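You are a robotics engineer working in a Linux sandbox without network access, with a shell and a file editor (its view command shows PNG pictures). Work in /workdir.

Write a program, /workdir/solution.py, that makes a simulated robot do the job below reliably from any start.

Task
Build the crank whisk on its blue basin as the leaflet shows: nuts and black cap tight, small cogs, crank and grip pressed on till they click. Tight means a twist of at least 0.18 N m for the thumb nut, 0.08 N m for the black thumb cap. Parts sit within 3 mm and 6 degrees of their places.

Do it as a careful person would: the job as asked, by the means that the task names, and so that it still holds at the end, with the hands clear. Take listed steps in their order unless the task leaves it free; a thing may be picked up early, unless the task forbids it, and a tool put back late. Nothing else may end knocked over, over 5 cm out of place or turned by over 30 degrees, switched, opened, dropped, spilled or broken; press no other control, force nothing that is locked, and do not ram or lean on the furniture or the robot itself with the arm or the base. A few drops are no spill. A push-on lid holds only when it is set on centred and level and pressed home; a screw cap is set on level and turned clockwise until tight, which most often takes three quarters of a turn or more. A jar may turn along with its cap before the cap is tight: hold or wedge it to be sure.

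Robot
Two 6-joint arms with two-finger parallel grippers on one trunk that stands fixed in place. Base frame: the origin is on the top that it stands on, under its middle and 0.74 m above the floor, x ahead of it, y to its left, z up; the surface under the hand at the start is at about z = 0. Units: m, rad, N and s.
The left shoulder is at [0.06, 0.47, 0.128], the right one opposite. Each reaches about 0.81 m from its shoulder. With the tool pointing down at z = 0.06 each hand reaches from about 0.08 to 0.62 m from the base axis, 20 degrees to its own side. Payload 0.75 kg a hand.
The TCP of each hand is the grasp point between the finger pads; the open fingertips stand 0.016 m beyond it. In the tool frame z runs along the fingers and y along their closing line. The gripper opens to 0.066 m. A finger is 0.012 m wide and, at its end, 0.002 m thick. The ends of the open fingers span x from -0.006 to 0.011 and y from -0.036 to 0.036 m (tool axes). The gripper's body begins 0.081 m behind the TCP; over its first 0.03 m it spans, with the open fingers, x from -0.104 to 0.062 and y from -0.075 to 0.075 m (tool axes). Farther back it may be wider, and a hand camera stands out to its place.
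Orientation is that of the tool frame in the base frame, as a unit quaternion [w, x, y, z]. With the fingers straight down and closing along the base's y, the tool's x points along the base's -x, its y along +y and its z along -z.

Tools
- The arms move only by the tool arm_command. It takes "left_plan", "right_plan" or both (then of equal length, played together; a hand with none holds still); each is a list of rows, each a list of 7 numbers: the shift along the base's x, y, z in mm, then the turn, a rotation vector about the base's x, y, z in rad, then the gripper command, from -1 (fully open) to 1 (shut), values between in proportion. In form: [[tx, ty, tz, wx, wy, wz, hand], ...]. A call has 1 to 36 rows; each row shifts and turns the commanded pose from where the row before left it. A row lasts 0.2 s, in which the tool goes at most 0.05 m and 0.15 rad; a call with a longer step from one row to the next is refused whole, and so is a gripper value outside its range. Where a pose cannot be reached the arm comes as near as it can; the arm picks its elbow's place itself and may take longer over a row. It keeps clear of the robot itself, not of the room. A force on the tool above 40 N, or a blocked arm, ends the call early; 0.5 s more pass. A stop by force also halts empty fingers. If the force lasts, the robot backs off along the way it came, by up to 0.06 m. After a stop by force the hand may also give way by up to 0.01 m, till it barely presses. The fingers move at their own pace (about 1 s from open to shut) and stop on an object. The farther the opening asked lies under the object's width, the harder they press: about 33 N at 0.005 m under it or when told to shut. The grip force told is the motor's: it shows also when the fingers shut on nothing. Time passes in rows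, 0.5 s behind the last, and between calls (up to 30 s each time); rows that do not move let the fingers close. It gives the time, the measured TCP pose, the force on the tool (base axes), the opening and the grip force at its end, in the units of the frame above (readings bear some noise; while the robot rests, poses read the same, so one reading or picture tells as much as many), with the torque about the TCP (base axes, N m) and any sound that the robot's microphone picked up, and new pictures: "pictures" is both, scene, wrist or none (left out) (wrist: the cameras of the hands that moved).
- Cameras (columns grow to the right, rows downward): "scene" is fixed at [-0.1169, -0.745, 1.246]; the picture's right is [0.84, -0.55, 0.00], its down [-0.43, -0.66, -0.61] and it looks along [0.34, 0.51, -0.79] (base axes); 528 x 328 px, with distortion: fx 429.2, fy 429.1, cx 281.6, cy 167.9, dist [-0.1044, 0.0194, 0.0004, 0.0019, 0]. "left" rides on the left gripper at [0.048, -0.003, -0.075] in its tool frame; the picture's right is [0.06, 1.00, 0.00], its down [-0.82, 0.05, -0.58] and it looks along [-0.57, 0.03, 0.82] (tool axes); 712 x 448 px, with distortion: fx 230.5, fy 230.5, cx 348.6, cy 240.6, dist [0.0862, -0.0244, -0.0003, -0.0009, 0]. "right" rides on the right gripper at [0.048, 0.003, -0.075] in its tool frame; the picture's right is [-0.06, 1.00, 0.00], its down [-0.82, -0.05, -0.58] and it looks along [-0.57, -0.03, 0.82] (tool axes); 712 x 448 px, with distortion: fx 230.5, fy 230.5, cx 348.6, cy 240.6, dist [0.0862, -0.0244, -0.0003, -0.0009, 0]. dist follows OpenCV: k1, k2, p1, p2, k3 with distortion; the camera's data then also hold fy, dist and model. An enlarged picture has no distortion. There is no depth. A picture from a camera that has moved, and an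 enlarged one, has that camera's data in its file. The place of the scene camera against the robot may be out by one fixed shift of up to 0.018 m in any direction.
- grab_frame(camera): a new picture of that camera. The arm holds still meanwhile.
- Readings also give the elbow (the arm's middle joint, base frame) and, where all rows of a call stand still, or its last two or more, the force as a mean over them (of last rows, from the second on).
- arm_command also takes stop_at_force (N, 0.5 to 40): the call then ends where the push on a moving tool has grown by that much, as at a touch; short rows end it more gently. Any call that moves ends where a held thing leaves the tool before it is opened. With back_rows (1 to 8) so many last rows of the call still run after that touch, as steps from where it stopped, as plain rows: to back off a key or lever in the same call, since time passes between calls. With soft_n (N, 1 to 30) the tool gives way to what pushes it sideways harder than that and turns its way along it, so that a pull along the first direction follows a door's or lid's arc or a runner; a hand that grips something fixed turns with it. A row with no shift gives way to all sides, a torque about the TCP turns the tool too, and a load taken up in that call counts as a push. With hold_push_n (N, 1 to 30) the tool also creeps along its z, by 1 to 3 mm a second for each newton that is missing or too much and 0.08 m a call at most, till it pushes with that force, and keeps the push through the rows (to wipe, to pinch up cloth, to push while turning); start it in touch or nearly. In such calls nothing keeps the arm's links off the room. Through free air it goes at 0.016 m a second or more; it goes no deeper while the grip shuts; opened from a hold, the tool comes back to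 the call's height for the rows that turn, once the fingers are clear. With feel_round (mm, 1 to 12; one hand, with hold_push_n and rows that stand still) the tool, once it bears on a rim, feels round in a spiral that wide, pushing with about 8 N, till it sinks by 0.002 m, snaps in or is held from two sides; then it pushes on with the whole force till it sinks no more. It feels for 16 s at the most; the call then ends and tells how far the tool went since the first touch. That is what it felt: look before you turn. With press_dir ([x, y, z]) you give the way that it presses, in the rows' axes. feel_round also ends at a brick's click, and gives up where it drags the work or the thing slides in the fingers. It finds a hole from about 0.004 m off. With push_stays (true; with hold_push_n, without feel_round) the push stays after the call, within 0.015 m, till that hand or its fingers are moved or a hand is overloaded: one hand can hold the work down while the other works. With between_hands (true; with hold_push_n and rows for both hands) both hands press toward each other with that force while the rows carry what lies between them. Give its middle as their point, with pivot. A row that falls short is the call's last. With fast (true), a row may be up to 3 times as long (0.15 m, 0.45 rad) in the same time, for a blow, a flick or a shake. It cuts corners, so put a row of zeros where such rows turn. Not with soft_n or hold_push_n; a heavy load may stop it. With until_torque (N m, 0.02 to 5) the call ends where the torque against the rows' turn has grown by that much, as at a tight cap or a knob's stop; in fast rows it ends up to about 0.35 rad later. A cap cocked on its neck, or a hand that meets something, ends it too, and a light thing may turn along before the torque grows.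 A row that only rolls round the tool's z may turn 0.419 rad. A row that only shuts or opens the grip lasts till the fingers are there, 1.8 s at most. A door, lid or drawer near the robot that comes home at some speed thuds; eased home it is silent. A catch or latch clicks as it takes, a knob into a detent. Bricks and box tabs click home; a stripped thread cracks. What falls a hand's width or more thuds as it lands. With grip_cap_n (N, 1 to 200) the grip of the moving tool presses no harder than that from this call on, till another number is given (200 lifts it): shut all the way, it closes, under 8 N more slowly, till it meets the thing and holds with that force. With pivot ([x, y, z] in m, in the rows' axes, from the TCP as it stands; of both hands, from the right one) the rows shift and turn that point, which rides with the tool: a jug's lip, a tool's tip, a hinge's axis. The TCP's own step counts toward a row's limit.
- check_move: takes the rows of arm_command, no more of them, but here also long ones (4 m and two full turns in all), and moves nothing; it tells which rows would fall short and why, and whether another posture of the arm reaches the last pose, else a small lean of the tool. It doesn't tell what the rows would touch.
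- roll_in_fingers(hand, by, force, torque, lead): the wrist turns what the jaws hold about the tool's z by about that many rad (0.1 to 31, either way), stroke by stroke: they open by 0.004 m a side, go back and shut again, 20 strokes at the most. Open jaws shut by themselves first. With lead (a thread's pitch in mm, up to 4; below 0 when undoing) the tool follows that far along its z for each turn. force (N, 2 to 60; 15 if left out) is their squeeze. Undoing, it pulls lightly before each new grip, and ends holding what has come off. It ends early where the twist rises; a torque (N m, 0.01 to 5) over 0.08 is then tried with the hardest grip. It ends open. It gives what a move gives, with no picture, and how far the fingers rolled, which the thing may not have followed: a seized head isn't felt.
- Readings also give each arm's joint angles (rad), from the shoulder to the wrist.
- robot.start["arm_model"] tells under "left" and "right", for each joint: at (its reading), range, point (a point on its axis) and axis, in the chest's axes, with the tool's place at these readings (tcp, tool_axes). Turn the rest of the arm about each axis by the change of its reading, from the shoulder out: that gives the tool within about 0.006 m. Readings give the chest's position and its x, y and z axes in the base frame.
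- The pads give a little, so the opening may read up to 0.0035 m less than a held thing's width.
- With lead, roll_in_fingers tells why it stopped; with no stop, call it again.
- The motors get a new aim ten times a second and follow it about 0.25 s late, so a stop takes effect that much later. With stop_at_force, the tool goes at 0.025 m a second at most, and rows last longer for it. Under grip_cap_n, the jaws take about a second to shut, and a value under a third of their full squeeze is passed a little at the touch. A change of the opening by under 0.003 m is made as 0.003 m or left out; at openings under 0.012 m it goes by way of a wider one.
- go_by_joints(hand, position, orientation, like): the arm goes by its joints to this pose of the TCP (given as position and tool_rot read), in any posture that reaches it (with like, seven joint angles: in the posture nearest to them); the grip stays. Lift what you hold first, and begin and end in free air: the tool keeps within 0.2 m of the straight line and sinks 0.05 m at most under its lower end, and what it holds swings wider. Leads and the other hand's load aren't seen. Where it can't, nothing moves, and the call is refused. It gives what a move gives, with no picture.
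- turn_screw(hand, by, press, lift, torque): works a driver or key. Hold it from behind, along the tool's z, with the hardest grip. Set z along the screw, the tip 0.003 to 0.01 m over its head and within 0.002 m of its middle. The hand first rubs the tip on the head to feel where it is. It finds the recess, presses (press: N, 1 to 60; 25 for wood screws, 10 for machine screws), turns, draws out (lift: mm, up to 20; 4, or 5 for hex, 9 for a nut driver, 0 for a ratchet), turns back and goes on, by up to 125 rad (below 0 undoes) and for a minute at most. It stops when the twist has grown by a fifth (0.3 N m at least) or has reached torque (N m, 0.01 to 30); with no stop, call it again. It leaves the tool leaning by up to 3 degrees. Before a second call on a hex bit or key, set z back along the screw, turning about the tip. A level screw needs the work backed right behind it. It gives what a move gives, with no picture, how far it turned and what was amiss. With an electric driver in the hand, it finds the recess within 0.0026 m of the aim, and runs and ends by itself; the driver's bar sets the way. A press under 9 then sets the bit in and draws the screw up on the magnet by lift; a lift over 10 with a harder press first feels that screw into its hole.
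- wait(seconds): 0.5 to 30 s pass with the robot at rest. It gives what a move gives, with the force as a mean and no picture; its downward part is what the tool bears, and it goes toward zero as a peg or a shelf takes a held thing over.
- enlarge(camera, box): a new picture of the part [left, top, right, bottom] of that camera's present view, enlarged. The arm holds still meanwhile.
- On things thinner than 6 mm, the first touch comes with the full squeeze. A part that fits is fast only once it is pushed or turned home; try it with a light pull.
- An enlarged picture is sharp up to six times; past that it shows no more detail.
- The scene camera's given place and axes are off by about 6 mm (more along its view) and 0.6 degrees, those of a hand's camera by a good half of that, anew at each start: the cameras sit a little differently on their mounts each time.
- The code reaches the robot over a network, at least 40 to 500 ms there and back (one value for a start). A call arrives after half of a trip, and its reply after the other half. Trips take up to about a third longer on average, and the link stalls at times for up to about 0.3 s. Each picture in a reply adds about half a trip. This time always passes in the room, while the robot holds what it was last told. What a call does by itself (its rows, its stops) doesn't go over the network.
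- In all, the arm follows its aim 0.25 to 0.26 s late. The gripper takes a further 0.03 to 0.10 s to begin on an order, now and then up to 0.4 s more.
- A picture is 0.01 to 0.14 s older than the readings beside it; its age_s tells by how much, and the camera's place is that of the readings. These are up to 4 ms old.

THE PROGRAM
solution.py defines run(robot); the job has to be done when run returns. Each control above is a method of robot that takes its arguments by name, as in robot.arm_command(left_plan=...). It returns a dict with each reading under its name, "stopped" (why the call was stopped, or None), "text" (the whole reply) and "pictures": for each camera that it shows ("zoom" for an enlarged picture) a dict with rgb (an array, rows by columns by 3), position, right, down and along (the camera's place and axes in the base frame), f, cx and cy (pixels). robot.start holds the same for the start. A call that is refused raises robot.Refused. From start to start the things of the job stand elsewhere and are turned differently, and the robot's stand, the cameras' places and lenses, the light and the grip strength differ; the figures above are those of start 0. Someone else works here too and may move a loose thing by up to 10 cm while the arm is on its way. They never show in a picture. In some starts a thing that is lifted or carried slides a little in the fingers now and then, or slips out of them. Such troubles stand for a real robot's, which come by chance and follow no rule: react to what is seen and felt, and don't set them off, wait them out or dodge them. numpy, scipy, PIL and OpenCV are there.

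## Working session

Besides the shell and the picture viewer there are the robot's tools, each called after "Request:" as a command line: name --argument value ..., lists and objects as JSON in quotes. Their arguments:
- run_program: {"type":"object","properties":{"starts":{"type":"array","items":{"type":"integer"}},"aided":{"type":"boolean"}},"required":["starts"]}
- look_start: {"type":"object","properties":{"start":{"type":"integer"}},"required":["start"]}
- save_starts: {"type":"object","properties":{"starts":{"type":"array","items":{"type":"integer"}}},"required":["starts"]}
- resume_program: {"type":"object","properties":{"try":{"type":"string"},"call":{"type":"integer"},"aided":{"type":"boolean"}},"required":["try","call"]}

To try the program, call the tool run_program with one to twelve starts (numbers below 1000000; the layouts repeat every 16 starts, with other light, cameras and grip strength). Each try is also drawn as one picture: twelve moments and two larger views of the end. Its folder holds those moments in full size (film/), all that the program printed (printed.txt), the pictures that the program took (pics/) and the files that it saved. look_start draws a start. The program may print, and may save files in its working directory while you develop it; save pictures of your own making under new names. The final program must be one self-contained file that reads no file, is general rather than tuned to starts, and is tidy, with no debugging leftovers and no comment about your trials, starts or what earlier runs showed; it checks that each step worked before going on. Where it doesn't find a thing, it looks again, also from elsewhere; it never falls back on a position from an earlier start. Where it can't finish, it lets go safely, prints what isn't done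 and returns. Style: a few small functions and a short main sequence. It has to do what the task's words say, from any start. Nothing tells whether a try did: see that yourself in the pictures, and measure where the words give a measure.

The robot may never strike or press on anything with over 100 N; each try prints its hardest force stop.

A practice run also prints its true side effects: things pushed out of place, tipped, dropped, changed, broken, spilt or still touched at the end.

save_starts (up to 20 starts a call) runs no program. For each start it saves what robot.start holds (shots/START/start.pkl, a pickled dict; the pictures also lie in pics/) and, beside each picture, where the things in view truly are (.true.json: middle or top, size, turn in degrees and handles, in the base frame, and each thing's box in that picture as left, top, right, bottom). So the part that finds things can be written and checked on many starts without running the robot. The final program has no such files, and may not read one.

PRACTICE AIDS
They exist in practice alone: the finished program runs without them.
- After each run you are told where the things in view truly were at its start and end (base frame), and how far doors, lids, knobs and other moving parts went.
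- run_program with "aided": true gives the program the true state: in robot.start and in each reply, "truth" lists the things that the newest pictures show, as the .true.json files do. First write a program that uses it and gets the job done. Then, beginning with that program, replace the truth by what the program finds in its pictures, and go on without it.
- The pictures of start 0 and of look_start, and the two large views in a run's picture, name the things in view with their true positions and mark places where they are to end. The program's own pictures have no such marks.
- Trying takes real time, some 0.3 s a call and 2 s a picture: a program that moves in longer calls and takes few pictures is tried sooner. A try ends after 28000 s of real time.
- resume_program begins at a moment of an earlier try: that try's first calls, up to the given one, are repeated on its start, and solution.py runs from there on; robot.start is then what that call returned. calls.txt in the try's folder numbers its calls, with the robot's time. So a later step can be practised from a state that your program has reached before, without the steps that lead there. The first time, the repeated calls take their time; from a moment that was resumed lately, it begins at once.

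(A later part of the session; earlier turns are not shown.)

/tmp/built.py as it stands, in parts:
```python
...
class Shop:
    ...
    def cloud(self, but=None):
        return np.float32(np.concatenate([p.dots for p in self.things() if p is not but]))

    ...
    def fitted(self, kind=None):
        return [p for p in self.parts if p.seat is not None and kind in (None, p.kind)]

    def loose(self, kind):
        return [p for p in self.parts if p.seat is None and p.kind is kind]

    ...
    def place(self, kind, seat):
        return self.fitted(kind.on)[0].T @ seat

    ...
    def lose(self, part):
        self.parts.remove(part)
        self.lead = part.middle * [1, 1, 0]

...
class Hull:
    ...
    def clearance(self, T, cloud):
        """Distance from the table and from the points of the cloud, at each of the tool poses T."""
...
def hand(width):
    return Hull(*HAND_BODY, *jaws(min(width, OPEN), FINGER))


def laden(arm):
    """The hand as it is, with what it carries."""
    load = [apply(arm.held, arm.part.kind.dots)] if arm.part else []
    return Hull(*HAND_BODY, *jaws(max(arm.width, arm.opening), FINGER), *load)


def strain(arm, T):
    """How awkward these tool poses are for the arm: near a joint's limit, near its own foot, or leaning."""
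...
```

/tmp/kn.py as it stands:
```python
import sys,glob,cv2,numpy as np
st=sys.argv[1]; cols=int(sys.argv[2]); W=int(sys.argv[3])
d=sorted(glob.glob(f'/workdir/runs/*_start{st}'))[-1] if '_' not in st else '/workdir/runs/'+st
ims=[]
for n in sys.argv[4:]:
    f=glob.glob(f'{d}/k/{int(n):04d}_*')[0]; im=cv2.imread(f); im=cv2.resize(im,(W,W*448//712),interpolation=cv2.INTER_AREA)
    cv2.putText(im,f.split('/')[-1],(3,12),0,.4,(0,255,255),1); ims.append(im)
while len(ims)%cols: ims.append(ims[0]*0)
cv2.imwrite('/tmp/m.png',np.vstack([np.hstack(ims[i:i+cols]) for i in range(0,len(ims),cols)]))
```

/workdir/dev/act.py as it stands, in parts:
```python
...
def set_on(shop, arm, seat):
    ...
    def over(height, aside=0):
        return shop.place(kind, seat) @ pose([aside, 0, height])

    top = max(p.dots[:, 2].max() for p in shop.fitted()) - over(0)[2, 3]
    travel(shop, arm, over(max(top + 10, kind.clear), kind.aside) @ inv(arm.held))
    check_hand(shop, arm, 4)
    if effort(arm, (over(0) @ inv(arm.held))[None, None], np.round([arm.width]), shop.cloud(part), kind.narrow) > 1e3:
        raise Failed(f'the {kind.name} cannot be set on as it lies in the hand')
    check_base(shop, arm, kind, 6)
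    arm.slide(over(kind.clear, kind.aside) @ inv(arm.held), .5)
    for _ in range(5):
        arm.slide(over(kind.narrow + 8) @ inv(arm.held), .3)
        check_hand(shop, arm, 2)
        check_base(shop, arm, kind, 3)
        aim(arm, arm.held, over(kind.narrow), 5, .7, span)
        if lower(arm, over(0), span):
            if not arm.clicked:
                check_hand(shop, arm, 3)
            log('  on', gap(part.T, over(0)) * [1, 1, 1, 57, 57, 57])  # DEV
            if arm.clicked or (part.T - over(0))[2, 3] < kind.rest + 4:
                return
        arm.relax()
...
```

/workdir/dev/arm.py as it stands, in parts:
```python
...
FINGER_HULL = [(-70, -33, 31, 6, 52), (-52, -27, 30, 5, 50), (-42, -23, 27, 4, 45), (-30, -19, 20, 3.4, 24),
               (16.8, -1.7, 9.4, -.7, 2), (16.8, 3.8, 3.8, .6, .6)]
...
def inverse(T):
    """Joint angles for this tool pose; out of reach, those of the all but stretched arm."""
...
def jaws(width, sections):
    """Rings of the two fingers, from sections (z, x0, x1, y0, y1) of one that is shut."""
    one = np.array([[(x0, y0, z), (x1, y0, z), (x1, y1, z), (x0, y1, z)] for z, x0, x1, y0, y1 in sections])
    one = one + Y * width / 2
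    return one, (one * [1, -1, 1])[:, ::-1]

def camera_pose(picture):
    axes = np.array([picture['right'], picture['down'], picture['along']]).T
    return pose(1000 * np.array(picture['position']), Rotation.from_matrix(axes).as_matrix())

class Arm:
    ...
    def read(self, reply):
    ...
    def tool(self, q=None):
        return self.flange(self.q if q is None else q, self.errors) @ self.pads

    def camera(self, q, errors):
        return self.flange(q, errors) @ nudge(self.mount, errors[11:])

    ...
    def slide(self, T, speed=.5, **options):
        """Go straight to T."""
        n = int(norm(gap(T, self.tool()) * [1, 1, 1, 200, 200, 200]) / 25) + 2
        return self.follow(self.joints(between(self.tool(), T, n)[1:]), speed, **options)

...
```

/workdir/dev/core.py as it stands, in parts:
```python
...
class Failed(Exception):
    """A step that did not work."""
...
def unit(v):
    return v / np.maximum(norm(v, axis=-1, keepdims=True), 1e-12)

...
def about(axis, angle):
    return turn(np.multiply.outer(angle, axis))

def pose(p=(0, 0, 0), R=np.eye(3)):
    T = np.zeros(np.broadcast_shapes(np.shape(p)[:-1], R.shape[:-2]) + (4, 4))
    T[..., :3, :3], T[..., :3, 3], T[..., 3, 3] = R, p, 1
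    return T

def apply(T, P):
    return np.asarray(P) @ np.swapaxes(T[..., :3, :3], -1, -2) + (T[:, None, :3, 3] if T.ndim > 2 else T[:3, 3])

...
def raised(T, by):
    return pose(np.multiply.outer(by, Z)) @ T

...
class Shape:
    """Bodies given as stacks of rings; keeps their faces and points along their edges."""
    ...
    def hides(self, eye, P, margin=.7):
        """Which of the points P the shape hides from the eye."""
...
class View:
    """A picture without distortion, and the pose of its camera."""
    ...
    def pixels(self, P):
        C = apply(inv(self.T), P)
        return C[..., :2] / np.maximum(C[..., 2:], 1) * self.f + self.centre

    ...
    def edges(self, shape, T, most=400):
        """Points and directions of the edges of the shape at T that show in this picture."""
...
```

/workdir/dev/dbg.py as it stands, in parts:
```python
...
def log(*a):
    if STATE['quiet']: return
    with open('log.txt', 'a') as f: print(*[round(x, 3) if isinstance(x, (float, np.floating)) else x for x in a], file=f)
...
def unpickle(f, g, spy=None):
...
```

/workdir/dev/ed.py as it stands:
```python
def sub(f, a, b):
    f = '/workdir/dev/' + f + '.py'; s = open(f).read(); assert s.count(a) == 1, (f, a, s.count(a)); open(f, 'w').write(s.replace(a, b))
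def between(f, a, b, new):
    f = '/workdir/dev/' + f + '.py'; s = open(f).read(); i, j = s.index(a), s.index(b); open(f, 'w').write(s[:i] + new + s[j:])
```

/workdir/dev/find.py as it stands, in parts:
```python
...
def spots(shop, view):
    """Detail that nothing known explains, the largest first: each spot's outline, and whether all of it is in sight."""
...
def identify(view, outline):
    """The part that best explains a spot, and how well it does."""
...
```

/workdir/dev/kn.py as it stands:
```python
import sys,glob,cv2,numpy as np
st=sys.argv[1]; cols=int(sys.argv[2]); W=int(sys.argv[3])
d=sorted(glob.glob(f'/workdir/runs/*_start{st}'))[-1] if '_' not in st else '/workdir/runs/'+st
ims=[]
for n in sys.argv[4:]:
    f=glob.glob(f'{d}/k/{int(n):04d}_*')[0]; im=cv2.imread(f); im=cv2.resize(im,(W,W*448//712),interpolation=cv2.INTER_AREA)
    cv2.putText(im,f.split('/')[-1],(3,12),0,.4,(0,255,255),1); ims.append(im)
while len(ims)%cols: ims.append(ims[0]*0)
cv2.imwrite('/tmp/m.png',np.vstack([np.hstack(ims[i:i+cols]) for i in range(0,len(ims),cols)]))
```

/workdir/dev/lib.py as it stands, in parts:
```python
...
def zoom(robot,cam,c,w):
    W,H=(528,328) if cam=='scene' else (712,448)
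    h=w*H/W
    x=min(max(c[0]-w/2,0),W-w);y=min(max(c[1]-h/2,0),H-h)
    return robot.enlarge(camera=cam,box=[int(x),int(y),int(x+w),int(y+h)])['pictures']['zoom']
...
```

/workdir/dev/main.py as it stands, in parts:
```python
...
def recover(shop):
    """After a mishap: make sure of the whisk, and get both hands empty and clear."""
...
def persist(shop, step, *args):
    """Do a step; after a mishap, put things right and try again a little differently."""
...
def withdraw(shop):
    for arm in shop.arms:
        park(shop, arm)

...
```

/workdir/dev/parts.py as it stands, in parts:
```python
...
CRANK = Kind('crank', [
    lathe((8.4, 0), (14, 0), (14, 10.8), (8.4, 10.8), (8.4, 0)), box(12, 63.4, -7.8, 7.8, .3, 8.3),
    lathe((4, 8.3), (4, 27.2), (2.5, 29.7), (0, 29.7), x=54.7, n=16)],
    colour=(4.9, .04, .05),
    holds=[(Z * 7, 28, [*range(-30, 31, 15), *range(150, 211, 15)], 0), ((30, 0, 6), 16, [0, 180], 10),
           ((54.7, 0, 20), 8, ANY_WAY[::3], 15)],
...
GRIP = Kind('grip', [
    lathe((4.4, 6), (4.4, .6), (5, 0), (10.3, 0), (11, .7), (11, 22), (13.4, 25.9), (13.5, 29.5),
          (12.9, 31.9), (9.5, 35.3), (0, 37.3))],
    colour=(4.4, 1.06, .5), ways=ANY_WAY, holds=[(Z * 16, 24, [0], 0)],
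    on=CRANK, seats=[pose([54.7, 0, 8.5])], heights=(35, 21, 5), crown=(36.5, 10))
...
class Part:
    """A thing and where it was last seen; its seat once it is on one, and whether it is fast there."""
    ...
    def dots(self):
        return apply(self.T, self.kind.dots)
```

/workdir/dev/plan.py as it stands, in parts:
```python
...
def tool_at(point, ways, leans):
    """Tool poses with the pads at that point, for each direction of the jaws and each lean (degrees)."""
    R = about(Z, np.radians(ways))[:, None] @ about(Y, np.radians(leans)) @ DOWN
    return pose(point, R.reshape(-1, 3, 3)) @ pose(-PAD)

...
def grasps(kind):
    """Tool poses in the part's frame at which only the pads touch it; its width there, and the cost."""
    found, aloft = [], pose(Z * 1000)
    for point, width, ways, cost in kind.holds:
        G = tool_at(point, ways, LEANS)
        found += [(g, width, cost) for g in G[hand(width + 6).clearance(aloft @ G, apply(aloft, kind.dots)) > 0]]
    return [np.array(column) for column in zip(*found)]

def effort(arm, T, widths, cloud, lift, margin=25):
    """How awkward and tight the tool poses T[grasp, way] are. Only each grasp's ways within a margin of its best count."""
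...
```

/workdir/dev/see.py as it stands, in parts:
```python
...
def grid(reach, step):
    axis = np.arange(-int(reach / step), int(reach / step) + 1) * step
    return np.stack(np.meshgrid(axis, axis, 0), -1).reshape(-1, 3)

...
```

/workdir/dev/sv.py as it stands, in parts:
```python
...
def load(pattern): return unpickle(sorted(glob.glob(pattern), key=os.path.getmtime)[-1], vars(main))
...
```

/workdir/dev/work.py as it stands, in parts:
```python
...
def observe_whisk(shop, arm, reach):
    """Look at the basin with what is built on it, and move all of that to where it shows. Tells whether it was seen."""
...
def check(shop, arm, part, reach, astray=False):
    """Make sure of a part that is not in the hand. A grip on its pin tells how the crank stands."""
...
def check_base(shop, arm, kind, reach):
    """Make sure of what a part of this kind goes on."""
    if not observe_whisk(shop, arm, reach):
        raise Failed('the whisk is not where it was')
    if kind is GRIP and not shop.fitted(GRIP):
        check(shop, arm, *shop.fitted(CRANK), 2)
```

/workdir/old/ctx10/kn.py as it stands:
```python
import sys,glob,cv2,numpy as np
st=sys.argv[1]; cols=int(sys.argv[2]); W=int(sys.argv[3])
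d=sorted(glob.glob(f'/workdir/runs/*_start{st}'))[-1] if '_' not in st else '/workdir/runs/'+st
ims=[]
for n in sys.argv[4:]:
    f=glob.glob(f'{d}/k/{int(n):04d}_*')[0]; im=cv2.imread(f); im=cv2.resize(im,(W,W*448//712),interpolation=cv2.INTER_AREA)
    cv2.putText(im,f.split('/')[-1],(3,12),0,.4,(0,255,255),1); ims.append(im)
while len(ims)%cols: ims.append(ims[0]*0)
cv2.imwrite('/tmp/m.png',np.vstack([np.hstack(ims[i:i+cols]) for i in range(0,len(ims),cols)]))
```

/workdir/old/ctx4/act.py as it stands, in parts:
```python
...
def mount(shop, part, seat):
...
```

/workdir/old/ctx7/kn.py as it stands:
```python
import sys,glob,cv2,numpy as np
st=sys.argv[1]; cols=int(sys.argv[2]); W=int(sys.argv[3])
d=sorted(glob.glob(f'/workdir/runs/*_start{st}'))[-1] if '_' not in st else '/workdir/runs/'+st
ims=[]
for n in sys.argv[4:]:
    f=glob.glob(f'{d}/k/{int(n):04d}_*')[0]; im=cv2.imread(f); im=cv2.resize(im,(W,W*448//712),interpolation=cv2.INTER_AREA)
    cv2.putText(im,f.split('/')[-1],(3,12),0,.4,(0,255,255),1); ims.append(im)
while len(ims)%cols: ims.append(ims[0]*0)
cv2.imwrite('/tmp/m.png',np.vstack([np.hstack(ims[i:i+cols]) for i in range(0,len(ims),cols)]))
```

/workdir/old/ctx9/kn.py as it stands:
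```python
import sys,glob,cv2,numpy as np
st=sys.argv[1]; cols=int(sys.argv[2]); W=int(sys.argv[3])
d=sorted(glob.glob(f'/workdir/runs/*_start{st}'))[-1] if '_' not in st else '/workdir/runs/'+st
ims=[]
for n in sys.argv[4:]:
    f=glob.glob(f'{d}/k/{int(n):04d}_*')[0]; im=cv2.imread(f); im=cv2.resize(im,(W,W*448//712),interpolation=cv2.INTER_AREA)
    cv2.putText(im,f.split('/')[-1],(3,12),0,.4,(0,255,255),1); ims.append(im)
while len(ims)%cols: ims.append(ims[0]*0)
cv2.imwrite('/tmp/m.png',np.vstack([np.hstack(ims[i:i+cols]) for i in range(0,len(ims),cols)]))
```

```bash
cd /workdir; cat > /tmp/r2.py <<'EOF'
from sv import *
import glob, json, main
from main import *
shop = load('/workdir/runs/045_start316/ck/2*')
def view(arm, n, width=66):
    j = json.load(open(f'/workdir/runs/044_start316/pics/{n}_zoom.json'))
    rgb = cv2.imread(f'/workdir/runs/044_start316/pics/{n}_zoom.png')[:, :, ::-1].copy()
    C = camera_pose(j); q = inverse(inv(arm.shoulder) @ C @ inv(arm.mount)); arm.q = q
    return View(rgb, j['f'], (j['cx'], j['cy']), arm.camera(q, arm.errors), [(Shape(*jaws(width, FINGER_HULL), spacing=20), arm.tool())])
arm = shop.arms[0]
v = view(arm, 1120); z = view(arm, 1121)
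for o, whole in spots(shop, v):
    u = z.pixels(o)
    if (u.min(0) > 0).all() and (u.max(0) < [712,448]).all():
        s, p = identify(z, o); print(s, p.kind.name, p.info, p.middle, p.T[:3,2]); grip = p
print('leaflet', shop.leaflet.T[:3,3], 'bases', [a.base[:3,3]+a.errors[:3] for a in shop.arms])
shop.parts = shop.parts[:3] + [grip]
pickle.dump(grip.T, open('/tmp/grip316.pkl','wb'))
G, widths, own = grasps(GRIP); alike = GRIP.ways @ G[:, None]
for arm in shop.arms:
    T = grip.T @ alike
    st = np.maximum(strain(arm, T), strain(arm, raised(T, 30)))
    e = effort(arm, T, widths + 14, shop.cloud(), 30)
    Tf = T.reshape(-1,4,4); k = np.argsort(st.ravel())[:8]
    print(arm.side, 'best effort', e.min(), 'best strain', st.ravel()[k], 'free', hand(38).clearance(Tf[k], shop.cloud()), 'tool z', Tf[k][:, 2, 2], 'y up', Tf[k][:,2,1])
EOF
dev/py /tmp/r2.py 2>&1 | tail -20
```

```text
1.6893722828954172 grip (np.float64(0.81), 1.69, np.float64(0.6), 83) [286.25   7.24  13.39] [-0.86 -0.49  0.11]
leaflet [ 287.94 -286.72    0.15] bases [array([-280.24,  515.09,  130.58]), array([-284.78, -417.33,  129.47])]
left best effort 1068.6283523167515 best strain [  13.51   13.77   14.02 1013.43 1013.48 1013.56 1013.57 1013.64] free [ -7.45  -7.36  -8.86 -12.34   3.74  -6.06   2.96  -6.56] tool z [-0.56 -0.56 -0.55 -0.54 -0.98 -1.   -0.97 -0.99] y up [-0.83  0.83  0.83 -0.83 -0.19  0.07 -0.19  0.07]
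right best effort 1035.898011965679 best strain [2.86 3.38 3.55 3.69 3.72 3.89 3.93 4.15] free [-18.7  -18.23 -31.96  -4.83 -14.11 -20.87 -18.38 -29.  ] tool z [-0.68 -0.75 -0.66 -0.63 -0.69 -0.63 -0.47 -0.49] y up [-0.19  0.32  0.55 -0.44  0.07  0.44 -0.65  0.75]
```

```bash
cd /workdir; cat > /tmp/r3.py <<'EOF'
from sv import *
import main
from main import *
shop = load('/workdir/runs/045_start316/ck/2*')
T0 = pickle.load(open('/tmp/grip316.pkl','rb'))
grip = Part(GRIP, T0); shop.parts = shop.parts[:3] + [grip]
for holds in ([(Z*16,24,[0],0)], [(Z*28,27,[0],0)], [(Z*8,22,[0],0)]):
    GRIP.holds = holds; grasps.cache_clear()
    G, widths, own = grasps(GRIP); alike = GRIP.ways @ G[:, None]
    print(holds, len(G), [round(effort(arm, grip.T @ alike, widths + 14, shop.cloud(), 30).min(),1) for arm in shop.arms])
# how much of the table behind the board allows a grasp
rng = np.random.default_rng(0)
for name, holds in (('one', [(Z*16,24,[0],0)]), ('two', [(Z*16,24,[0],0),(Z*28,27,[0],30)])):
    GRIP.holds = holds; grasps.cache_clear(); G, widths, own = grasps(GRIP); alike = GRIP.ways @ G[:, None]
    rng = np.random.default_rng(0); ok = []
    for k in range(40):
        P = np.array([rng.uniform(190, 330), rng.uniform(-40, 300), 13.4]); R = about(Z, rng.uniform(0, 6.3)) @ T0[:3,:3]
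        grip.T = pose(P - R @ GRIP.middle, R)
        ok.append(min(effort(arm, grip.T @ alike, widths + 14, shop.cloud(), 30).min() for arm in shop.arms) < 1e3)
    print(name, np.mean(ok))
EOF
dev/py /tmp/r3.py 2>&1 | tail
```

```text
[(array([ 0.,  0., 16.]), 24, [0], 0)] 48 [np.float64(1068.6), np.float64(1035.9)]
[(array([ 0.,  0., 28.]), 27, [0], 0)] 48 [np.float64(1066.7), np.float64(26.5)]
[(array([0., 0., 8.]), 22, [0], 0)] 48 [np.float64(2070.0), np.float64(1034.1)]
one 0.875
two 0.9
```

```bash
cd /workdir; cat > /tmp/r4.py <<'EOF'
from sv import *
import main
from main import *
shop = load('/workdir/runs/045_start316/ck/2*'); arm = shop.arms[1]
crank = pose(Z*157) @ pose(R=about(Z,-np.pi/2)); seat = crank @ GRIP.seats[0]
rgb = np.zeros((448,712,3), np.uint8)
fingers = Shape(*jaws(22, FINGER_HULL), spacing=20)
base = View(rgb, 230, (348,240), pose())
for back in (0, 25, 35, 45):
    rows = []
    for lean in (-40,-20, 0, 20, 35, 50, 70):
        r = []
        for G in tool_at(Z*16, np.arange(0,360,30), [lean]):
            T = seat @ pose(Z*33) @ G
            sh = pose(unit(T[:3,0]*[1,1,0]) * -back); T = sh @ T
            base.T = T @ arm.mount
            base.screens = []; n0 = len(base.edges(CRANK.shape, crank, 2000)[0])
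            base.screens = [(fingers, T), (GRIP.shape, T @ inv(G))]
            P = base.edges(CRANK.shape, crank, 2000)[0]
            r.append((len(P)/max(n0,1), (norm((P - seat[:3,3])[:, :2], axis=1) < 14).sum()))
        r = np.array(r); rows.append(f'{lean}: {r[:,0].min():.2f}/{r[:,1].min():.0f}')
    print(back, ' | '.join(rows))
EOF
dev/py /tmp/r4.py; grep -n "check_base" dev/*.py | cut -c1-140; for f in runs/03[78]*/log.txt runs/040*/log.txt; do grep "route grip" $f | tail -1 | sed 's/.*G \[/[/' | cut -c1-24; done | tr '\n' ' '
```

```text
0 -40: 0.59/112 | -20: 0.35/94 | 0: 0.28/49 | 20: 0.00/0 | 35: 0.06/0 | 50: 0.18/34 | 70: 0.30/85
25 -40: 0.90/113 | -20: 0.56/116 | 0: 0.41/119 | 20: 0.33/114 | 35: 0.08/19 | 50: 0.02/0 | 70: 0.02/0
35 -40: 1.00/91 | -20: 0.75/116 | 0: 0.46/116 | 20: 0.40/120 | 35: 0.28/74 | 50: 0.00/0 | 70: 0.00/0
45 -40: 1.00/49 | -20: 0.87/103 | 0: 0.66/113 | 20: 0.41/116 | 35: 0.34/114 | 50: 0.18/28 | 70: 0.01/0
dev/act.py:60:            check_base(shop, arm, part.kind, 4)
dev/act.py:135:    check_base(shop, arm, kind, 6)
dev/act.py:140:        check_base(shop, arm, kind, 3)
dev/act.py:155:    check_base(shop, arm, part.kind, 6)
dev/act.py:242:        check_base(shop, arm, kind, 3)
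dev/act.py:300:    check_base(shop, arm, CRANK, 6)
dev/work.py:104:def check_base(shop, arm, kind, reach):
[ 0.61  0.   -0.79] 24 t [-0.99  0.   -0.13] 24 t [ 0.92  0.   -0.38] 24 t [-0.97  0.   -0.26] 24 t [ 0.92  0.   -0.38] 24 t [ 0.5   0.   -0.87] 24 t [-0.26  0.   -0.97] 24 t [ 0.71  0.   -0.71] 24 t [ 0.71  0.   -0.71] 24 t [ 0.61  0.   -0.79] 24 t [-0.97  0.   -0.26] 24 t [ 0.61  0.   -0.79] 24 t [ 0.61  0.   -0.79] 24 t [ 0.71  0.   -0.71] 24 t [-0.99  0.   -0.13] 24 t [-0.97  0.   -0.26] 24 t [-0.99  0.   -0.13] 24 t [ 0.79  0.   -0.61] 24 t [ 0.87  0.   -0.5 ] 24 t [ 0.79  0.   -0.61] 24 t [ 0.71  0.   -0.71] 24 t 
```

```bash
cd /workdir; cat > /tmp/e3.py <<'EOF'
from ed import *
sub('parts', "holds=[(Z * 16, 24, [0], 0)],", "holds=[(Z * 16, 24, [0], 0), (Z * 28, 27, [0], 30)],")
sub('work', '''def check_base(shop, arm, kind, reach):
    """Make sure of what a part of this kind goes on."""
    if not observe_whisk(shop, arm, reach):
        raise Failed('the whisk is not where it was')
    if kind is GRIP and not shop.fitted(GRIP):
        check(shop, arm, *shop.fitted(CRANK), 2)
''', '''def check_whisk(shop, arm, reach):
    if not observe_whisk(shop, arm, reach):
        raise Failed('the whisk is not where it was')

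def check_crank(shop, arm, T):
    """Make sure of the crank from near the tool pose T, where the hand and the grip in it leave the pin's end in sight."""
    (crank,), shifts = shop.fitted(CRANK), grid(45, 15)
    screen = Shape(*jaws(arm.width, FINGER_HULL), *(apply(arm.held, body) for body in GRIP.bodies), spacing=20)
    T, end = pose(shifts) @ T, crank.dots[CRANK.dots[:, 0] > 25]
    hidden = np.array([screen.hides(arm.mount[:3, 3], apply(back, end)).mean() for back in inv(T)])
    tight = laden(arm).clearance(T, shop.cloud(arm.part)) < 4
    cost = 100 * (np.maximum(hidden, .4) + tight) + norm(shifts, axis=1) / 4 + strain(arm, T)
    log('  sight', shifts[cost.argmin()], 'hidden', hidden[cost.argmin()], 'from above', hidden[len(T) // 2], 'tight', tight[len(T) // 2], tight.mean())  # DEV
    arm.slide(T[cost.argmin()], .4)
    check_whisk(shop, arm, 3)
    check(shop, arm, crank, 2)
''')
import re
s = open('/workdir/dev/act.py').read()
s, n = re.subn(r'check_base\(shop, arm, [A-Za-z.]+, ', 'check_whisk(shop, arm, ', s); print(n)
open('/workdir/dev/act.py', 'w').write(s)
sub('act', "    for _ in range(5):\n        arm.slide(over(kind.narrow + 8)", "    for _ in range(5):\n        if kind is GRIP:\n            check_crank(shop, arm, over(kind.narrow + 10) @ inv(arm.held))\n        arm.slide(over(kind.narrow + 8)")
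EOF
dev/py /tmp/e3.py; grep -n "check_base" dev/*.py; grep -n -A4 "^def grid" dev/core.py; grep -n -A22 "^class Kind" dev/parts.py
cat > /tmp/r5.py <<'EOF'
from sv import *
import main, work, time
from main import *
shop = load('/workdir/runs/040_start221/ck/1320.5_975.pkl'); arm = shop.arms[1]
shop.parts = [p for p in shop.parts if p.kind is not CRANK]
shop.parts.append(Part(CRANK, shop.place(CRANK, CRANK.seats[0]), CRANK.seats[0], True))
grip, = shop.loose(GRIP); seat = shop.place(GRIP, GRIP.seats[0])
work.check_whisk = work.check = lambda *a: None; arm.slide = lambda *a: None
work.log = lambda *a: print('   ', *[round(x,2) if isinstance(x,float) else x for x in a])
arm.part, arm.width, arm.opening = grip, 22, 0
for lean in (-82,-60,-40,-20, 0, 20, 35, 50, 70, 82):
    G = tool_at(Z*16, np.arange(0,360,15), [lean])
    e = effort(arm, seat @ G[None], np.array([32]), shop.cloud(grip), 35)[0]
    print('lean', lean, 'effort', e.min().round(1))
    for k in np.argsort(e)[:2]:
        arm.held = inv(G[k]); t = time.time()
        work.check_crank(shop, arm, seat @ pose(Z*31) @ G[k])
print(time.time()-t)
EOF
dev/py /tmp/r5.py
```

```text
6
28:class Kind:
29-    """A kind of thing, in its own frame: the origin is at its foot, and z is up once it is in its place.
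30-
31-    colour: its log brightness, redness and yellowness. faint: the share of its edges that show too weakly to count on.
32-    folds: how often its look repeats in a turn. ways: the turns about z in which it fits its place.
33-    holds: (point, width, directions of the jaws in degrees, cost) for where it can be taken.
34-    on, seats: the part that it goes on, and its places there.
35-    heights: over its seat, where it is clear of all, where its fit gets narrow, and where it comes to rest by itself.
36-    aside: how far along its x it keeps off till it is down at the narrow fit.
37-    crown: (height, width) at which the fingertips press it home. torque: what makes it tight."""
38-    def __init__(self, name, bodies, colour=(0, 0, 0), folds=1, ways=(0,), holds=(), on=None, seats=(), heights=(0, 0, 0),
39-                 aside=0, crown=None, torque=0, faint=0):
40-        self.name, self.bodies, self.colour, self.faint, self.holds = name, bodies, colour, faint, holds
41-        self.on, self.seats, self.aside, self.crown, self.torque = on, seats, aside, crown, torque
42-        self.clear, self.narrow, self.rest = heights
43-        self.ways, self.round = pose(R=about(Z, np.radians(ways))), len(ways) > 2
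44-        self.phases = np.arange(3 if folds > 2 else 1) * 2 * np.pi / 3 / folds
45-        self.vivid = norm(colour[1:]) > .5
46-        corners = np.concatenate([b.reshape(-1, 3) for b in bodies])
47-        self.middle = (corners.min(0) + corners.max(0)) / 2
48-        self.radius = norm(corners - self.middle, axis=1).max()
49-        self.shape = Shape(*bodies, spacing=.5 + self.radius / 120)
50-        cells = np.unique(np.round(self.shape.points / (3 + self.radius / 40)), axis=0, return_index=True)[1]
lean -82 effort 4.4
      sight [0 0 0] hidden 0.0 from above 0.0 tight False 0.0
      sight [0 0 0] hidden 0.0 from above 0.0 tight False 0.0
lean -60 effort 2.4
      sight [0 0 0] hidden 0.0 from above 0.0 tight False 0.0
      sight [0 0 0] hidden 0.0 from above 0.0 tight False 0.0
lean -40 effort 1.0
      sight [0 0 0] hidden 0.0 from above 0.0 tight False 0.0
      sight [0 0 0] hidden 0.0 from above 0.0 tight False 0.0
lean -20 effort 0.2
      sight [0 0 0] hidden 0.12 from above 0.12 tight False 0.0
      sight [0 0 0] hidden 0.07 from above 0.07 tight False 0.0
lean 0 effort 0.0
      sight [15  0  0] hidden 0.01 from above 0.58 tight False 0.0
      sight [15  0  0] hidden 0.06 from above 0.61 tight False 0.0
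lean 20 effort 0.4
      sight [-15  15   0] hidden 0.16 from above 1.0 tight False 0.0
      sight [  0 -15   0] hidden 0.25 from above 0.73 tight False 0.0
lean 35 effort 0.9
      sight [-15  15   0] hidden 0.32 from above 0.96 tight False 0.0
      sight [15  0  0] hidden 0.41 from above 0.98 tight False 0.0
lean 50 effort 1.7
      sight [ 0 15  0] hidden 0.24 from above 0.75 tight False 0.0
      sight [ 0 15  0] hidden 0.23 from above 0.75 tight False 0.0
lean 70 effort 3.1
      sight [0 0 0] hidden 0.25 from above 0.25 tight False 0.0
      sight [0 0 0] hidden 0.32 from above 0.32 tight False 0.0
lean 82 effort 4.1
      sight [0 0 0] hidden 0.14 from above 0.14 tight False 0.0
      sight [0 0 0] hidden 0.11 from above 0.11 tight False 0.0
0.05509829521179199
```

```bash
cd /workdir; sed -i 's/np.maximum(hidden, .4)/np.maximum(hidden, .3)/' dev/work.py; python - <<'EOF'
import glob, os
fs = sorted(int(os.path.basename(f).split('_')[0]) for f in glob.glob('/workdir/runs/044_start316/pics/*zoom.png'))
L = open('/workdir/runs/044_start316/calls.txt').read().split('\n')
E = [l for l in L if 'enlarge' in l]; print(len(fs), len(E))
for n in (996, 998, 1009, 1106, 1116): print(n, E[fs.index(n)])
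k = int(E[fs.index(998)].split()[0]); print('\n'.join(L[k-1:k+14]))
EOF
cat > solution.py <<'EOF'
import sys; sys.path.insert(0, '/workdir/dev')
import main, glob
from main import *
import traceback
def run(robot):
    try:
        shop = unpickle(glob.glob('/workdir/runs/045_start316/ck/2*')[0], vars(main), Spy(robot))
        for arm in shop.arms: arm.sure = False; arm.opening = arm.width; arm.order = arm.q + SAG
        shop.parts = [p for p in shop.parts if p.kind not in STEPS[:7]]
        for kind in STEPS[:7]:
            for seat in kind.seats: shop.parts.append(Part(kind, shop.place(kind, seat), seat, True))
        recover(shop)
        if robot.start['t'] > 1400: shop.lose(*shop.loose(GRIP))
        for kind in STEPS[7:8]:
            for seat in kind.seats:
                persist(shop, install, kind, seat); persist(shop, go_over, kind)
        withdraw(shop)
        log('ALL DONE', shop.arms[0].robot.t)
    except Exception:
        log('GAVE UP', traceback.format_exc()); print('gave up')
EOF
```

```text
260 260
996 934 1391.7 s enlarge
998 936 1393.6 s enlarge
1009 946 1410.8 s enlarge
1106 1042 1540.7 s enlarge
1116 1051 1555.0 s enlarge
936 1393.6 s enlarge
937 1395.4 s arm_command
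938 1396.4 s arm_command
939 1398.6 s arm_command
940 1400.8 s arm_command
941 1401.9 s go_by_joints
942 1403.3 s arm_command
943 1406.9 s arm_command
944 1409.1 s arm_command
945 1410.5 s wait
946 1410.8 s enlarge
947 1412.2 s arm_command
948 1413.5 s wait
949 1413.8 s enlarge
950 1415.2 s arm_command
```

```bash
cd /workdir; sed -i "s/> 1400/> 1450/" solution.py
```

```text
(no output)
```

Request:
resume_program --try "044_start316" --call 942 --aided true

```text
start 316: the program ran to its end; ended at 2351 s after 632 calls; force stops 0; side effects: none; picture: runs/046_start316/film.png
truly, at the start (base frame, m): eared whisking basin middle [0.345, -0.05, 0.072], turned -90.0 degrees; whisk bridge middle [0.335, 0.25, 0.061], turned -90.0 degrees; wire beater middle [0.44, 0.15, 0.068], turned -90.0 degrees; wire beater middle [0.26, 0.144, 0.068], turned -97.0 degrees; splash guard middle [0.457, -0.275, 0.027], turned -90.0 degrees; splash guard middle [0.367, -0.275, 0.027], turned -90.0 degrees; drive cog middle [0.301, -0.352, 0.038], turned -5.0 degrees; cog housing middle [0.311, -0.497, 0.026], turned 158.0 degrees; small cog middle [0.217, -0.093, 0.022], turned -50.0 degrees; thumb nut middle [0.154, -0.003, 0.013], turned -80.0 degrees; small cog middle [0.218, -0.292, 0.022], turned -55.0 degrees; thumb nut middle [0.452, 0.263, 0.02], turned -16.0 degrees; crank arm middle [0.322, -0.408, 0.027], turned -177.0 degrees; black thumb cap middle [0.256, 0.356, 0.021], turned 65.0 degrees; crank grip middle [0.17, -0.206, 0.019], turned 167.0 degrees; whisk leaflet middle [0.63, -0.336, 0.133], turned -89.0 degrees
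truly, at the end (base frame, m): eared whisking basin middle [0.344, -0.051, 0.072], turned -92.0 degrees; whisk bridge middle [0.345, -0.052, 0.144], turned 87.0 degrees; wire beater middle [0.346, -0.017, 0.08], turned -121.0 degrees; wire beater middle [0.342, -0.085, 0.08], turned -96.0 degrees; splash guard middle [0.457, -0.275, 0.027], turned -90.0 degrees; splash guard middle [0.367, -0.275, 0.027], turned -90.0 degrees; drive cog middle [0.344, -0.052, 0.143], turned -28.0 degrees; cog housing middle [0.345, -0.052, 0.131], turned 88.0 degrees; thumb nut middle [0.34, -0.148, 0.125], turned -114.0 degrees; thumb nut middle [0.348, 0.046, 0.125], turned -135.0 degrees; crank arm middle [0.35, -0.076, 0.172], turned -77.0 degrees; black thumb cap middle [0.256, 0.356, 0.021], turned 65.0 degrees; crank grip middle [-0.052, -0.273, 0.012], turned 82.0 degrees; whisk board middle [0.345, -0.05, 0.016], turned -90.0 degrees; whisk leaflet middle [0.63, -0.336, 0.133], turned -89.0 degrees
truly, parts that move: door lever turns from 0 (shut) to 40 (open) degrees: -0 at the start, -0 to -0 on the way, -0 at the end
Mishap: the grip is not where it was.
Mishap: the grip does not click home.
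Mishap: the grip is not where it was.
Mishap: no grip is to be found.
Mishap: no grip is to be found.
Mishap: no grip is to be found.
Mishap: no grip is to be found.
Mishap: no grip is to be found.
gave up
```

```bash
cd /workdir; sed 's/  */ /g' runs/046_start316/log.txt | grep -v "relax\|travel" | awk '/^ \[k/{printf "%s", $0; next}{printf "\n%s", substr($0,1,175)}' | head -120
```

```text
 see whisk 0.74 at [ 0.18 -1.33 0.25] moved [ 0.18 -1.33 0.25 0.16 0.02 -1.85] | err [ 0.2 -0.5 0.15] tilt 0.2/0 yaw -92.0 [k1]
 route grip 3.352 direct 3.352 right take 2.876 put 0.476 left 0.0 G [-0.26 0. -0.97] 24 to [ -1.57 -56.3 166.25] [0. 0. 1.]
 see grip 0.96 at [-188.19 -162.62 10.42] moved [-2.36 -2.36 1.74 -1.57 0.65 -1.33] | err [ 1.76 -0.78 2.33] tilt 54.2/55 yaw 168.0 [k2]
 see grip 0.96 at [-188.66 -163.02 10.89] moved [-0.47 -0.4 0.47 -2.31 0.56 -0.57] | err [ 1.45 -0.88 2.43] tilt 55.6/55 yaw 168.0 [k3]
 aim 1 0.668 above -0.742
 width 23.3 33.1 held0 [-2.06 -0.36 25.04]
 see grip 0.84 at [-190.17 -165.36 41.07] moved [-0.11 -0.73 0.07 -1.72 0.09 -0.57] | err [ 1.1 -2.03 2.28] tilt 56.8/55 yaw 168.0 [k4]
 held [-2.19 0.33 25.3 ] [ 0.3 -0.02 -0.95] width 23.3
 see grip 0.83 at [ -1.52 -58.05 201.52] moved [-0.18 -0.42 0.18 -0.81 0.41 -0.65] | err [-0.3 -1.8 2.17] tilt 1.0/1 yaw 146.0 [k5]
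 held [-2.07 0.79 25.14] [ 0.3 -0.04 -0.95] width 23.3
 see whisk 0.66 at [-1.11 -2.09 -0.19] moved [-1.32 -0.46 -0.44 0.26 0.24 0.17] | err [-0.86 -1.36 -0.29] tilt 0.4/0 yaw -92.0 [k6]
 sight [-15 15 0] hidden 0.14 from above 0.956 tight False 0.0
 see whisk 0.71 at [-0.42 -2.36 0.14] moved [0.24 0.21 0.33 0.22 0.23 0.03] | err [-0.18 -1.6 0.04] tilt 0.3/0 yaw -92.0 [k7]
 see crank 0.81 at [ 0.05 -2.83 158.1 ] moved [ 0.03 -0.05 0.46 0.09 0.07 -29.75] | err [-9.87 3.09 0.92] tilt 0.1/0 yaw -96.0 [k8]
 see grip 0.8 at [-28.26 -49.64 196.34] moved [ 0.7 -0.39 0.14 -0.77 -1.42 -0.19] | err [-0.63 -1.42 1.98] tilt 1.3/2 yaw 116.0 [k9]
 held [-1.38 0.36 25.22] [ 0.28 -0.02 -0.96] width 23.3
 see whisk 0.68 at [-1.39 -2.34 -0. ] moved [-1.41 0.44 -0.14 0.18 0.19 0.13] | err [-1.19 -1.53 -0.1 ] tilt 0.3/0 yaw -92.0 [k10]
 aim 2 0.644 above 5.182
 lower 0 [-0.25 -1.29 26.18 0.76 -0.43 -0.23] lead [ -3. -43. 0. 1. -4. -6.]
 lower 0 [-0.2 -1.88 22.19 0.3 -0.02 -0.04] lead [-1. -5. -5. -1. -3. -1.]
 lower 0 [ 0.03 -1.64 18.44 -0.15 0.11 -0.07] lead [-2. -4. -7. 1. -2. -2.]
 lower 0 [ 0.85 -0.54 13.97 -0.46 0.29 0.01] lead [-1. -5. -7. 1. 2. -1.]
 lower 0 [ 0.72 -0.23 11.46 -0.7 0.55 -0.03] lead [-1. -1. -7. -2. 1. -1.]
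 aim 2 0.282 above 4.28
 lower 0 [-0.54 -0.42 7.63 0.5 0.12 0.14] lead [-2. -5. -5. -2. 0. -6.]
 lower 0 [-0.25 -0.08 4.06 0.1 0.35 0.19] lead [-1. -4. -5. -2. 0. -5.]
 see grip 0.83 at [-29.79 -49.28 169.79] moved [-0.09 0.05 0.13 0.18 0.2 0.71] | err [-0.58 -1.37 2.43] tilt 0.7/1 yaw 116.0 [k11]
 held [-1.44 0.41 25.07] [ 0.28 -0.02 -0.96] width 23.3
 on [-0.27 0.14 3.39 0.17 0.61 0.18]
 see whisk 0.72 at [-0.71 -2.65 -0.64] moved [ 0.32 0.04 -0.63 0.19 0.22 -0.12] | err [-0.48 -1.85 -0.74] tilt 0.3/0 yaw -92.0 [k12]
 see grip 0.28 at [-28.61 -50.04 169.08] moved [ 0.27 -0.35 -1.67 -0.1 -0.06 -0.41] | err [-2.62 -5.04 24.73] tilt 0.0/0 yaw 107.0 [k13]
 see grip 0.38 at [-28.69 -50.02 169.27] moved [ 0.2 -0.33 -1.49 -0.11 -0.05 -3.88] | err [-2.69 -5.02 24.92] tilt 0.0/0 yaw 107.0 [k14]
FAILED install Failed('the grip is not where it was') 1474.6 call 234 
 see whisk 0.71 at [-0.02 -1.38 0.22] moved [ 0.28 1.62 0.86 0.11 0.14 -0.13] | err [ 0.13 -0.5 0.12] tilt 0.2/0 yaw -92.0 [k15]
SCAN [-20.83 -49.76 0. ] right 1493.0 [k16]
SCAN [ -7.95 -148.51 15. ] right 1497.6 [k17]
SCAN [-197.94 -154.54 15. ] right 1502.1 [k18]
SCAN [-347.15 -191.84 15. ] right 1511.5 [k19]
SCAN [ 59.12 -436.9 15. ] right 1520.7 [k20]
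SCAN [-122.52 -442.12 15. ] right 1525.3 [k21]
SCAN [ 226. -490.51 15. ] right 1530.5 [k22]
SCAN [ 5.74 155.67 15. ] left 1540.3 [k23]
SCAN [-194.86 155.53 15. ] left 1544.9 [k24]
SCAN [172.26 203.51 15. ] left 1550.2 [k25]
SCAN [289.89 124.76 15. ] left 1555.1 [k26]
SCAN [-349.41 180.45 15. ] left 1564.5 [k27]
SCAN [ -9.21 425.35 15. ] left 1573.6 [k28]
SCAN [-133.03 459.63 15. ] left 1577.8 [k29]
SCAN [191.05 443.4 15. ] left 1583.0 [k30]
 see whisk 0.64 at [-0.16 -1.14 0.09] moved [-0.4 0.45 -0.13 0.19 0.26 -0.02] | err [ 0.12 -0.35 -0.01] tilt 0.3/0 yaw -92.0 [k31]
 see grip 0.74 at [-26.66 -46.1 151.45] moved [ 1.78 2.11 -17.66 -0.09 -0.3 -7.47] | err [-0.75 -1.1 7.1 ] tilt 0.3/0 yaw 107.0 [k32]
 see whisk 0.65 at [ 0.07 -1.65 -0.01] moved [-0.27 -0.14 -0.09 0.17 0.25 -0.01] | err [ 0.34 -0.82 -0.11] tilt 0.3/0 yaw -92.0 [k33]
 see grip 0.87 at [-27.05 -46.17 149.05] moved [-0.58 0.37 -2.3 -0.06 0.1 3.59] | err [-1.1 -1.16 4.7 ] tilt 0.2/0 yaw 107.0 [k34]
 seated [ 1.42 2.16 -16.94 -0.05 -0.16 0.33] basin [ 0.55 -1.96 -1.8 ]
 route grip 0.324 direct 0.324 right take 0.155 put 0.168 left 0.0 G [ 0.13 0. -0.99] 24 to [-28.46 -48.34 165.99] [0. 0. 1.]
 see grip 0.82 at [-26.13 -45.81 146.91] moved [ 0.91 0.37 -2.14 0.19 0.01 2.43] | err [-0.18 -0.85 2.56] tilt 0.2/0 yaw 107.0 [k35]
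 see grip 0.77 at [-26.38 -45.72 146.49] moved [-0.25 0.09 -0.42 -0.02 -0. 2.94] | err [-0.43 -0.76 2.14] tilt 0.2/0 yaw 107.0 [k36]
 aim 3 0.466 above 1.474
 width 24.0 33.0 held0 [ 4.66 0.5 28.34]
 see grip 0.78 at [-26.52 -46.08 175.26] moved [ 1.22 0.83 0.1 0.21 -0.15 0.52] | err [-0.5 -0.1 1.9] tilt 0.1/0 yaw 107.0 [k37]
 held [ 3.31 -0.1 28.43] [-0.13 -0. -0.99] width 24.0
 see grip 0.79 at [-28.07 -47.21 201.54] moved [ 0.02 0.05 -0.04 0.11 0.06 2.71] | err [-0.04 -0.3 1.19] tilt 0.3/0 yaw 47.0 [k38]
 held [ 3.3 -0.05 28.47] [-0.14 -0.01 -0.99] width 24.0
 see whisk 0.64 at [ 0.04 -1.95 1.25] moved [-0.51 0.01 1.26 -0.1 -0.06 -0.08] | err [-0.02 -0.85 1.15] tilt 0.1/0 yaw -92.0 [k39]
 sight [0 0 0] hidden 0.263 from above 0.263 tight False 0.0
 see whisk 0.63 at [ 0.23 -2.11 1.32] moved [ 0.3 -0.35 0.07 -0.13 -0.05 0. ] | err [ 0.17 -0.98 1.22] tilt 0.1/0 yaw -92.0 [k40]
 see crank 0.65 at [ -0.07 -2.14 158.42] moved [-0.2 -0.27 -0.4 -0.02 -0.13 28.5 ] | err [-6.59 0.21 1.27] tilt 0.1/0 yaw -78.0 [k41]
 see grip 0.72 at [ -4.78 -59.3 197.31] moved [ 0.02 -0.02 0.02 -0.06 0.05 2.19] | err [-0.74 -0.21 1.96] tilt 0.3/0 yaw 75.0 [k42]
 held [ 3.29 -0.08 28.45] [-0.14 -0. -0.99] width 24.0
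 see whisk 0.62 at [-0.39 -1.6 1.07] moved [-0.52 0.27 -0.26 0.22 -0.01 0.04] | err [-0.4 -0.82 0.97] tilt 0.2/0 yaw -92.0 [k43]
 aim 3 0.39 above 3.663
 lower 0 [-0.59 -0.69 24.66 0.74 0.06 0.11] lead [ -1. -34. -13. -8. 3. 5.]
 lower 0 [ 0.82 -0.94 20.53 0.19 0.03 -0.13] lead [ -1. 0. -15. -1. 5. 0.]
 lower 0 [ 0.69 -0.93 16.22 -0.39 0.47 -0.17] lead [ -1. -1. -13. -2. 1. -0.]
 lower 0 [ 0.93 -0.77 12.3 -0.7 0.75 -0.16] lead [ -1. 1. -16. -2. 3. 0.]
 aim 2 0.541 above 4.364
 lower 0 [-1.09 0.22 9.83 0.68 0.28 0.39] lead [-1. 3. -9. -2. 1. 0.]
 lower 0 [ 1.57 -1.16 4.35 -0.18 0.18 -0.22] lead [ -1. -9. -10. 5. 1. -4.]
 see grip 0.71 at [ -2.39 -58.15 170.64] moved [ 0.02 -0.02 -0.06 -0.52 0.34 1.64] | err [-0.27 0.08 1.29] tilt 0.8/0 yaw 75.0 [k44]
 held [ 3.29 -0.1 28.51] [-0.15 0. -0.99] width 23.8
 on [ 1.49 -1.28 3.99 -0.71 0.51 -0.22]
 >> 1656.7 heard: thud
 see whisk 0.6 at [-0.55 -1.66 -0.3 ] moved [-0.14 0.35 -1.36 0.14 0.19 0.03] | err [-0.35 -0.81 -0.4 ] tilt 0.2/0 yaw -92.0 [k45]
 see grip 0.29 at [-24.03 -56.21 166.8 ] moved [-20.37 0.6 -3.49 0.05 0.13 -10.4 ] | err [372.97 166.78 173.45] tilt 0.0/83 yaw 82.0 [k46]
 see grip 0.88 at [-12.89 49.88 168.95] moved [ -9.24 106.68 -1.34 0.19 0.03 -158.49] | err [384.11 272.88 175.6 ] tilt 0.0/83 yaw 82.0 [k47]
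 seated [ 0.33 -1.32 3.25 -0.02 0.01 162. ] basin [-0.2 -1.93 -1.82]
== CK set grip call 368 t 1665.3
 handiest right 2.29 10 [ 0.17 -0.3 -0.94]
PRESS grip right [ 0.17 -0.3 -0.94]
 see whisk 0.68 at [-0.31 -1.74 -0.48] moved [-0.11 0.19 -0.18 0.05 0.02 -0.26] | err [-0.29 -0.79 -0.58] tilt 0.1/0 yaw -92.0 [k48]
 see grip 0.17 at [ 2.93 50.02 167.87] moved [ 15.65 -0.03 -0.89 -0.04 0.05 -18.13] | err [399.95 273.03 174.52] tilt 0.1/83 yaw 82.0 [k49]
 see grip 0.41 at [-25.65 -47.5 168.44] moved [-12.93 -97.54 -0.32 -0. 0.03 134.93] | err [371.35 175.5 175.09] tilt 0.0/83 yaw 82.0 [k50]
 see whisk 0.65 at [-0.21 -1.23 1.04] moved [0.06 0.6 1.52 0.14 0.13 0.23] | err [-0.07 -0.38 0.94] tilt 0.2/0 yaw -92.0 [k51]
 see grip 0.17 at [-33.76 -43.05 168.88] moved [-8.59 4.21 -1.08 0.02 -0.14 -9.89] | err [363.2 179.95 175.53] tilt 0.1/83 yaw 82.0 [k52]
 see grip 0.83 at [-18.97 46.01 168.99] moved [ 6.2 93.27 -0.97 0.04 -0.09 -111.28] | err [378.01 269.02 175.64] tilt 0.1/83 yaw 82.0 [k53]
 aim 1 1.088 above -0.329
 press 12 False [11.7, 18.7, 5.8] [ 2.02 0.87 11.82]
 press 22 False [7.5, 12.0, 10.4] [ 1.28 2.09 -15.43]
 press 30 False [0.8, 1.4, 33.7] [ 3.27 1.07 -15.43]
 see whisk 0.66 at [-0.08 -0.46 0.79] moved [-0.12 1.03 -0.24 0.01 -0.02 -0.81] | err [0.9 0.53 0.69] tilt 0.0/0 yaw -92.0 [k54]
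 see grip 0.21 at [-28.94 48.63 168.52] moved [-10.49 1.35 -0.23 0.05 0.07 11.91] | err [368.06 271.62 175.17] tilt 0.0/83 yaw 82.0 [k55]
 see grip 0.54 at [ 51.94 -14.1 172.7 ] moved [ 70.39 -61.38 3.95 0.07 0. -126.97] | err [448.94 208.9 179.35] tilt 0.0/83 yaw 82.0 [k56]
 seated [ -0.86 0.22 5.9 0.01 0.01 116.97] basin [-0.12 -0.48 -2.67]
FAILED install Failed('the grip does not click home') 1696.0 call 393 
 see whisk 0.73 at [-0.67 -0.64 0.45] moved [-0.54 -0.15 -0.34 0.15 0.14 0.06] | err [0.47 0.21 0.35] tilt 0.2/0 yaw -92.0 [k57]
 see whisk 0.67 at [-0.82 -0.26 -1.1 ] moved [-0.41 0.65 -1.55 0.31 0.33 0.08] | err [ 0.53 0.42 -1.2 ] tilt 0.4/0 yaw -92.0 [k58]
 see grip 0.08 at [ 35.39 -41.43 167.85] moved [-16.51 -27.11 -2.95 0.02 -0. -18.9 ] | err [432.38 181.56 174.5 ] tilt 0.0/83 yaw 82.0 [k59]
 see grip 0.31 at [ 1.87 -55.97 170.91] moved [-50.03 -41.65 0.11 0.14 0.09 -75.55] | err [398.86 166.98 177.56] tilt 0.2/83 yaw 82.0 [k60]
FAILED install Failed('the grip is not where it was') 1716.3 call 410 
 see whisk 0.75 at [-1.16 -1.94 -0.32] moved [-0.96 -1.1 0.78 0.24 0.29 0.06] | err [ 0.14 -1.19 -0.42] tilt 0.4/0 yaw -92.0 [k61]
SCAN [24.19 -6.91 0. ] right 1741.9 [k62]
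SCAN [ -26.96 -147.57 15. ] right 1746.5 [k63]
SCAN [-212.47 -172.1 15. ] right 1751.1 [k64]
SCAN [ 59.74 -424.9 15. ] right 1756.6 [k65]
SCAN [-358.93 -198.35 15. ] right 1765.8 [k66]
SCAN [-153.26 -479.4 15. ] right 1775.0 [k67]
SCAN [ 210.77 -516.79 15. ] right 1780.3 [k68]
SCAN [ -7.44 134.59 15. ] left 1789.8 [k69]
SCAN [151.56 186.81 15. ] left 1794.8 [k70]
```

```bash
cd /workdir; python dev/kn.py 316 3 570 7 8 41 46 47 53
```

```text
(no output)
```

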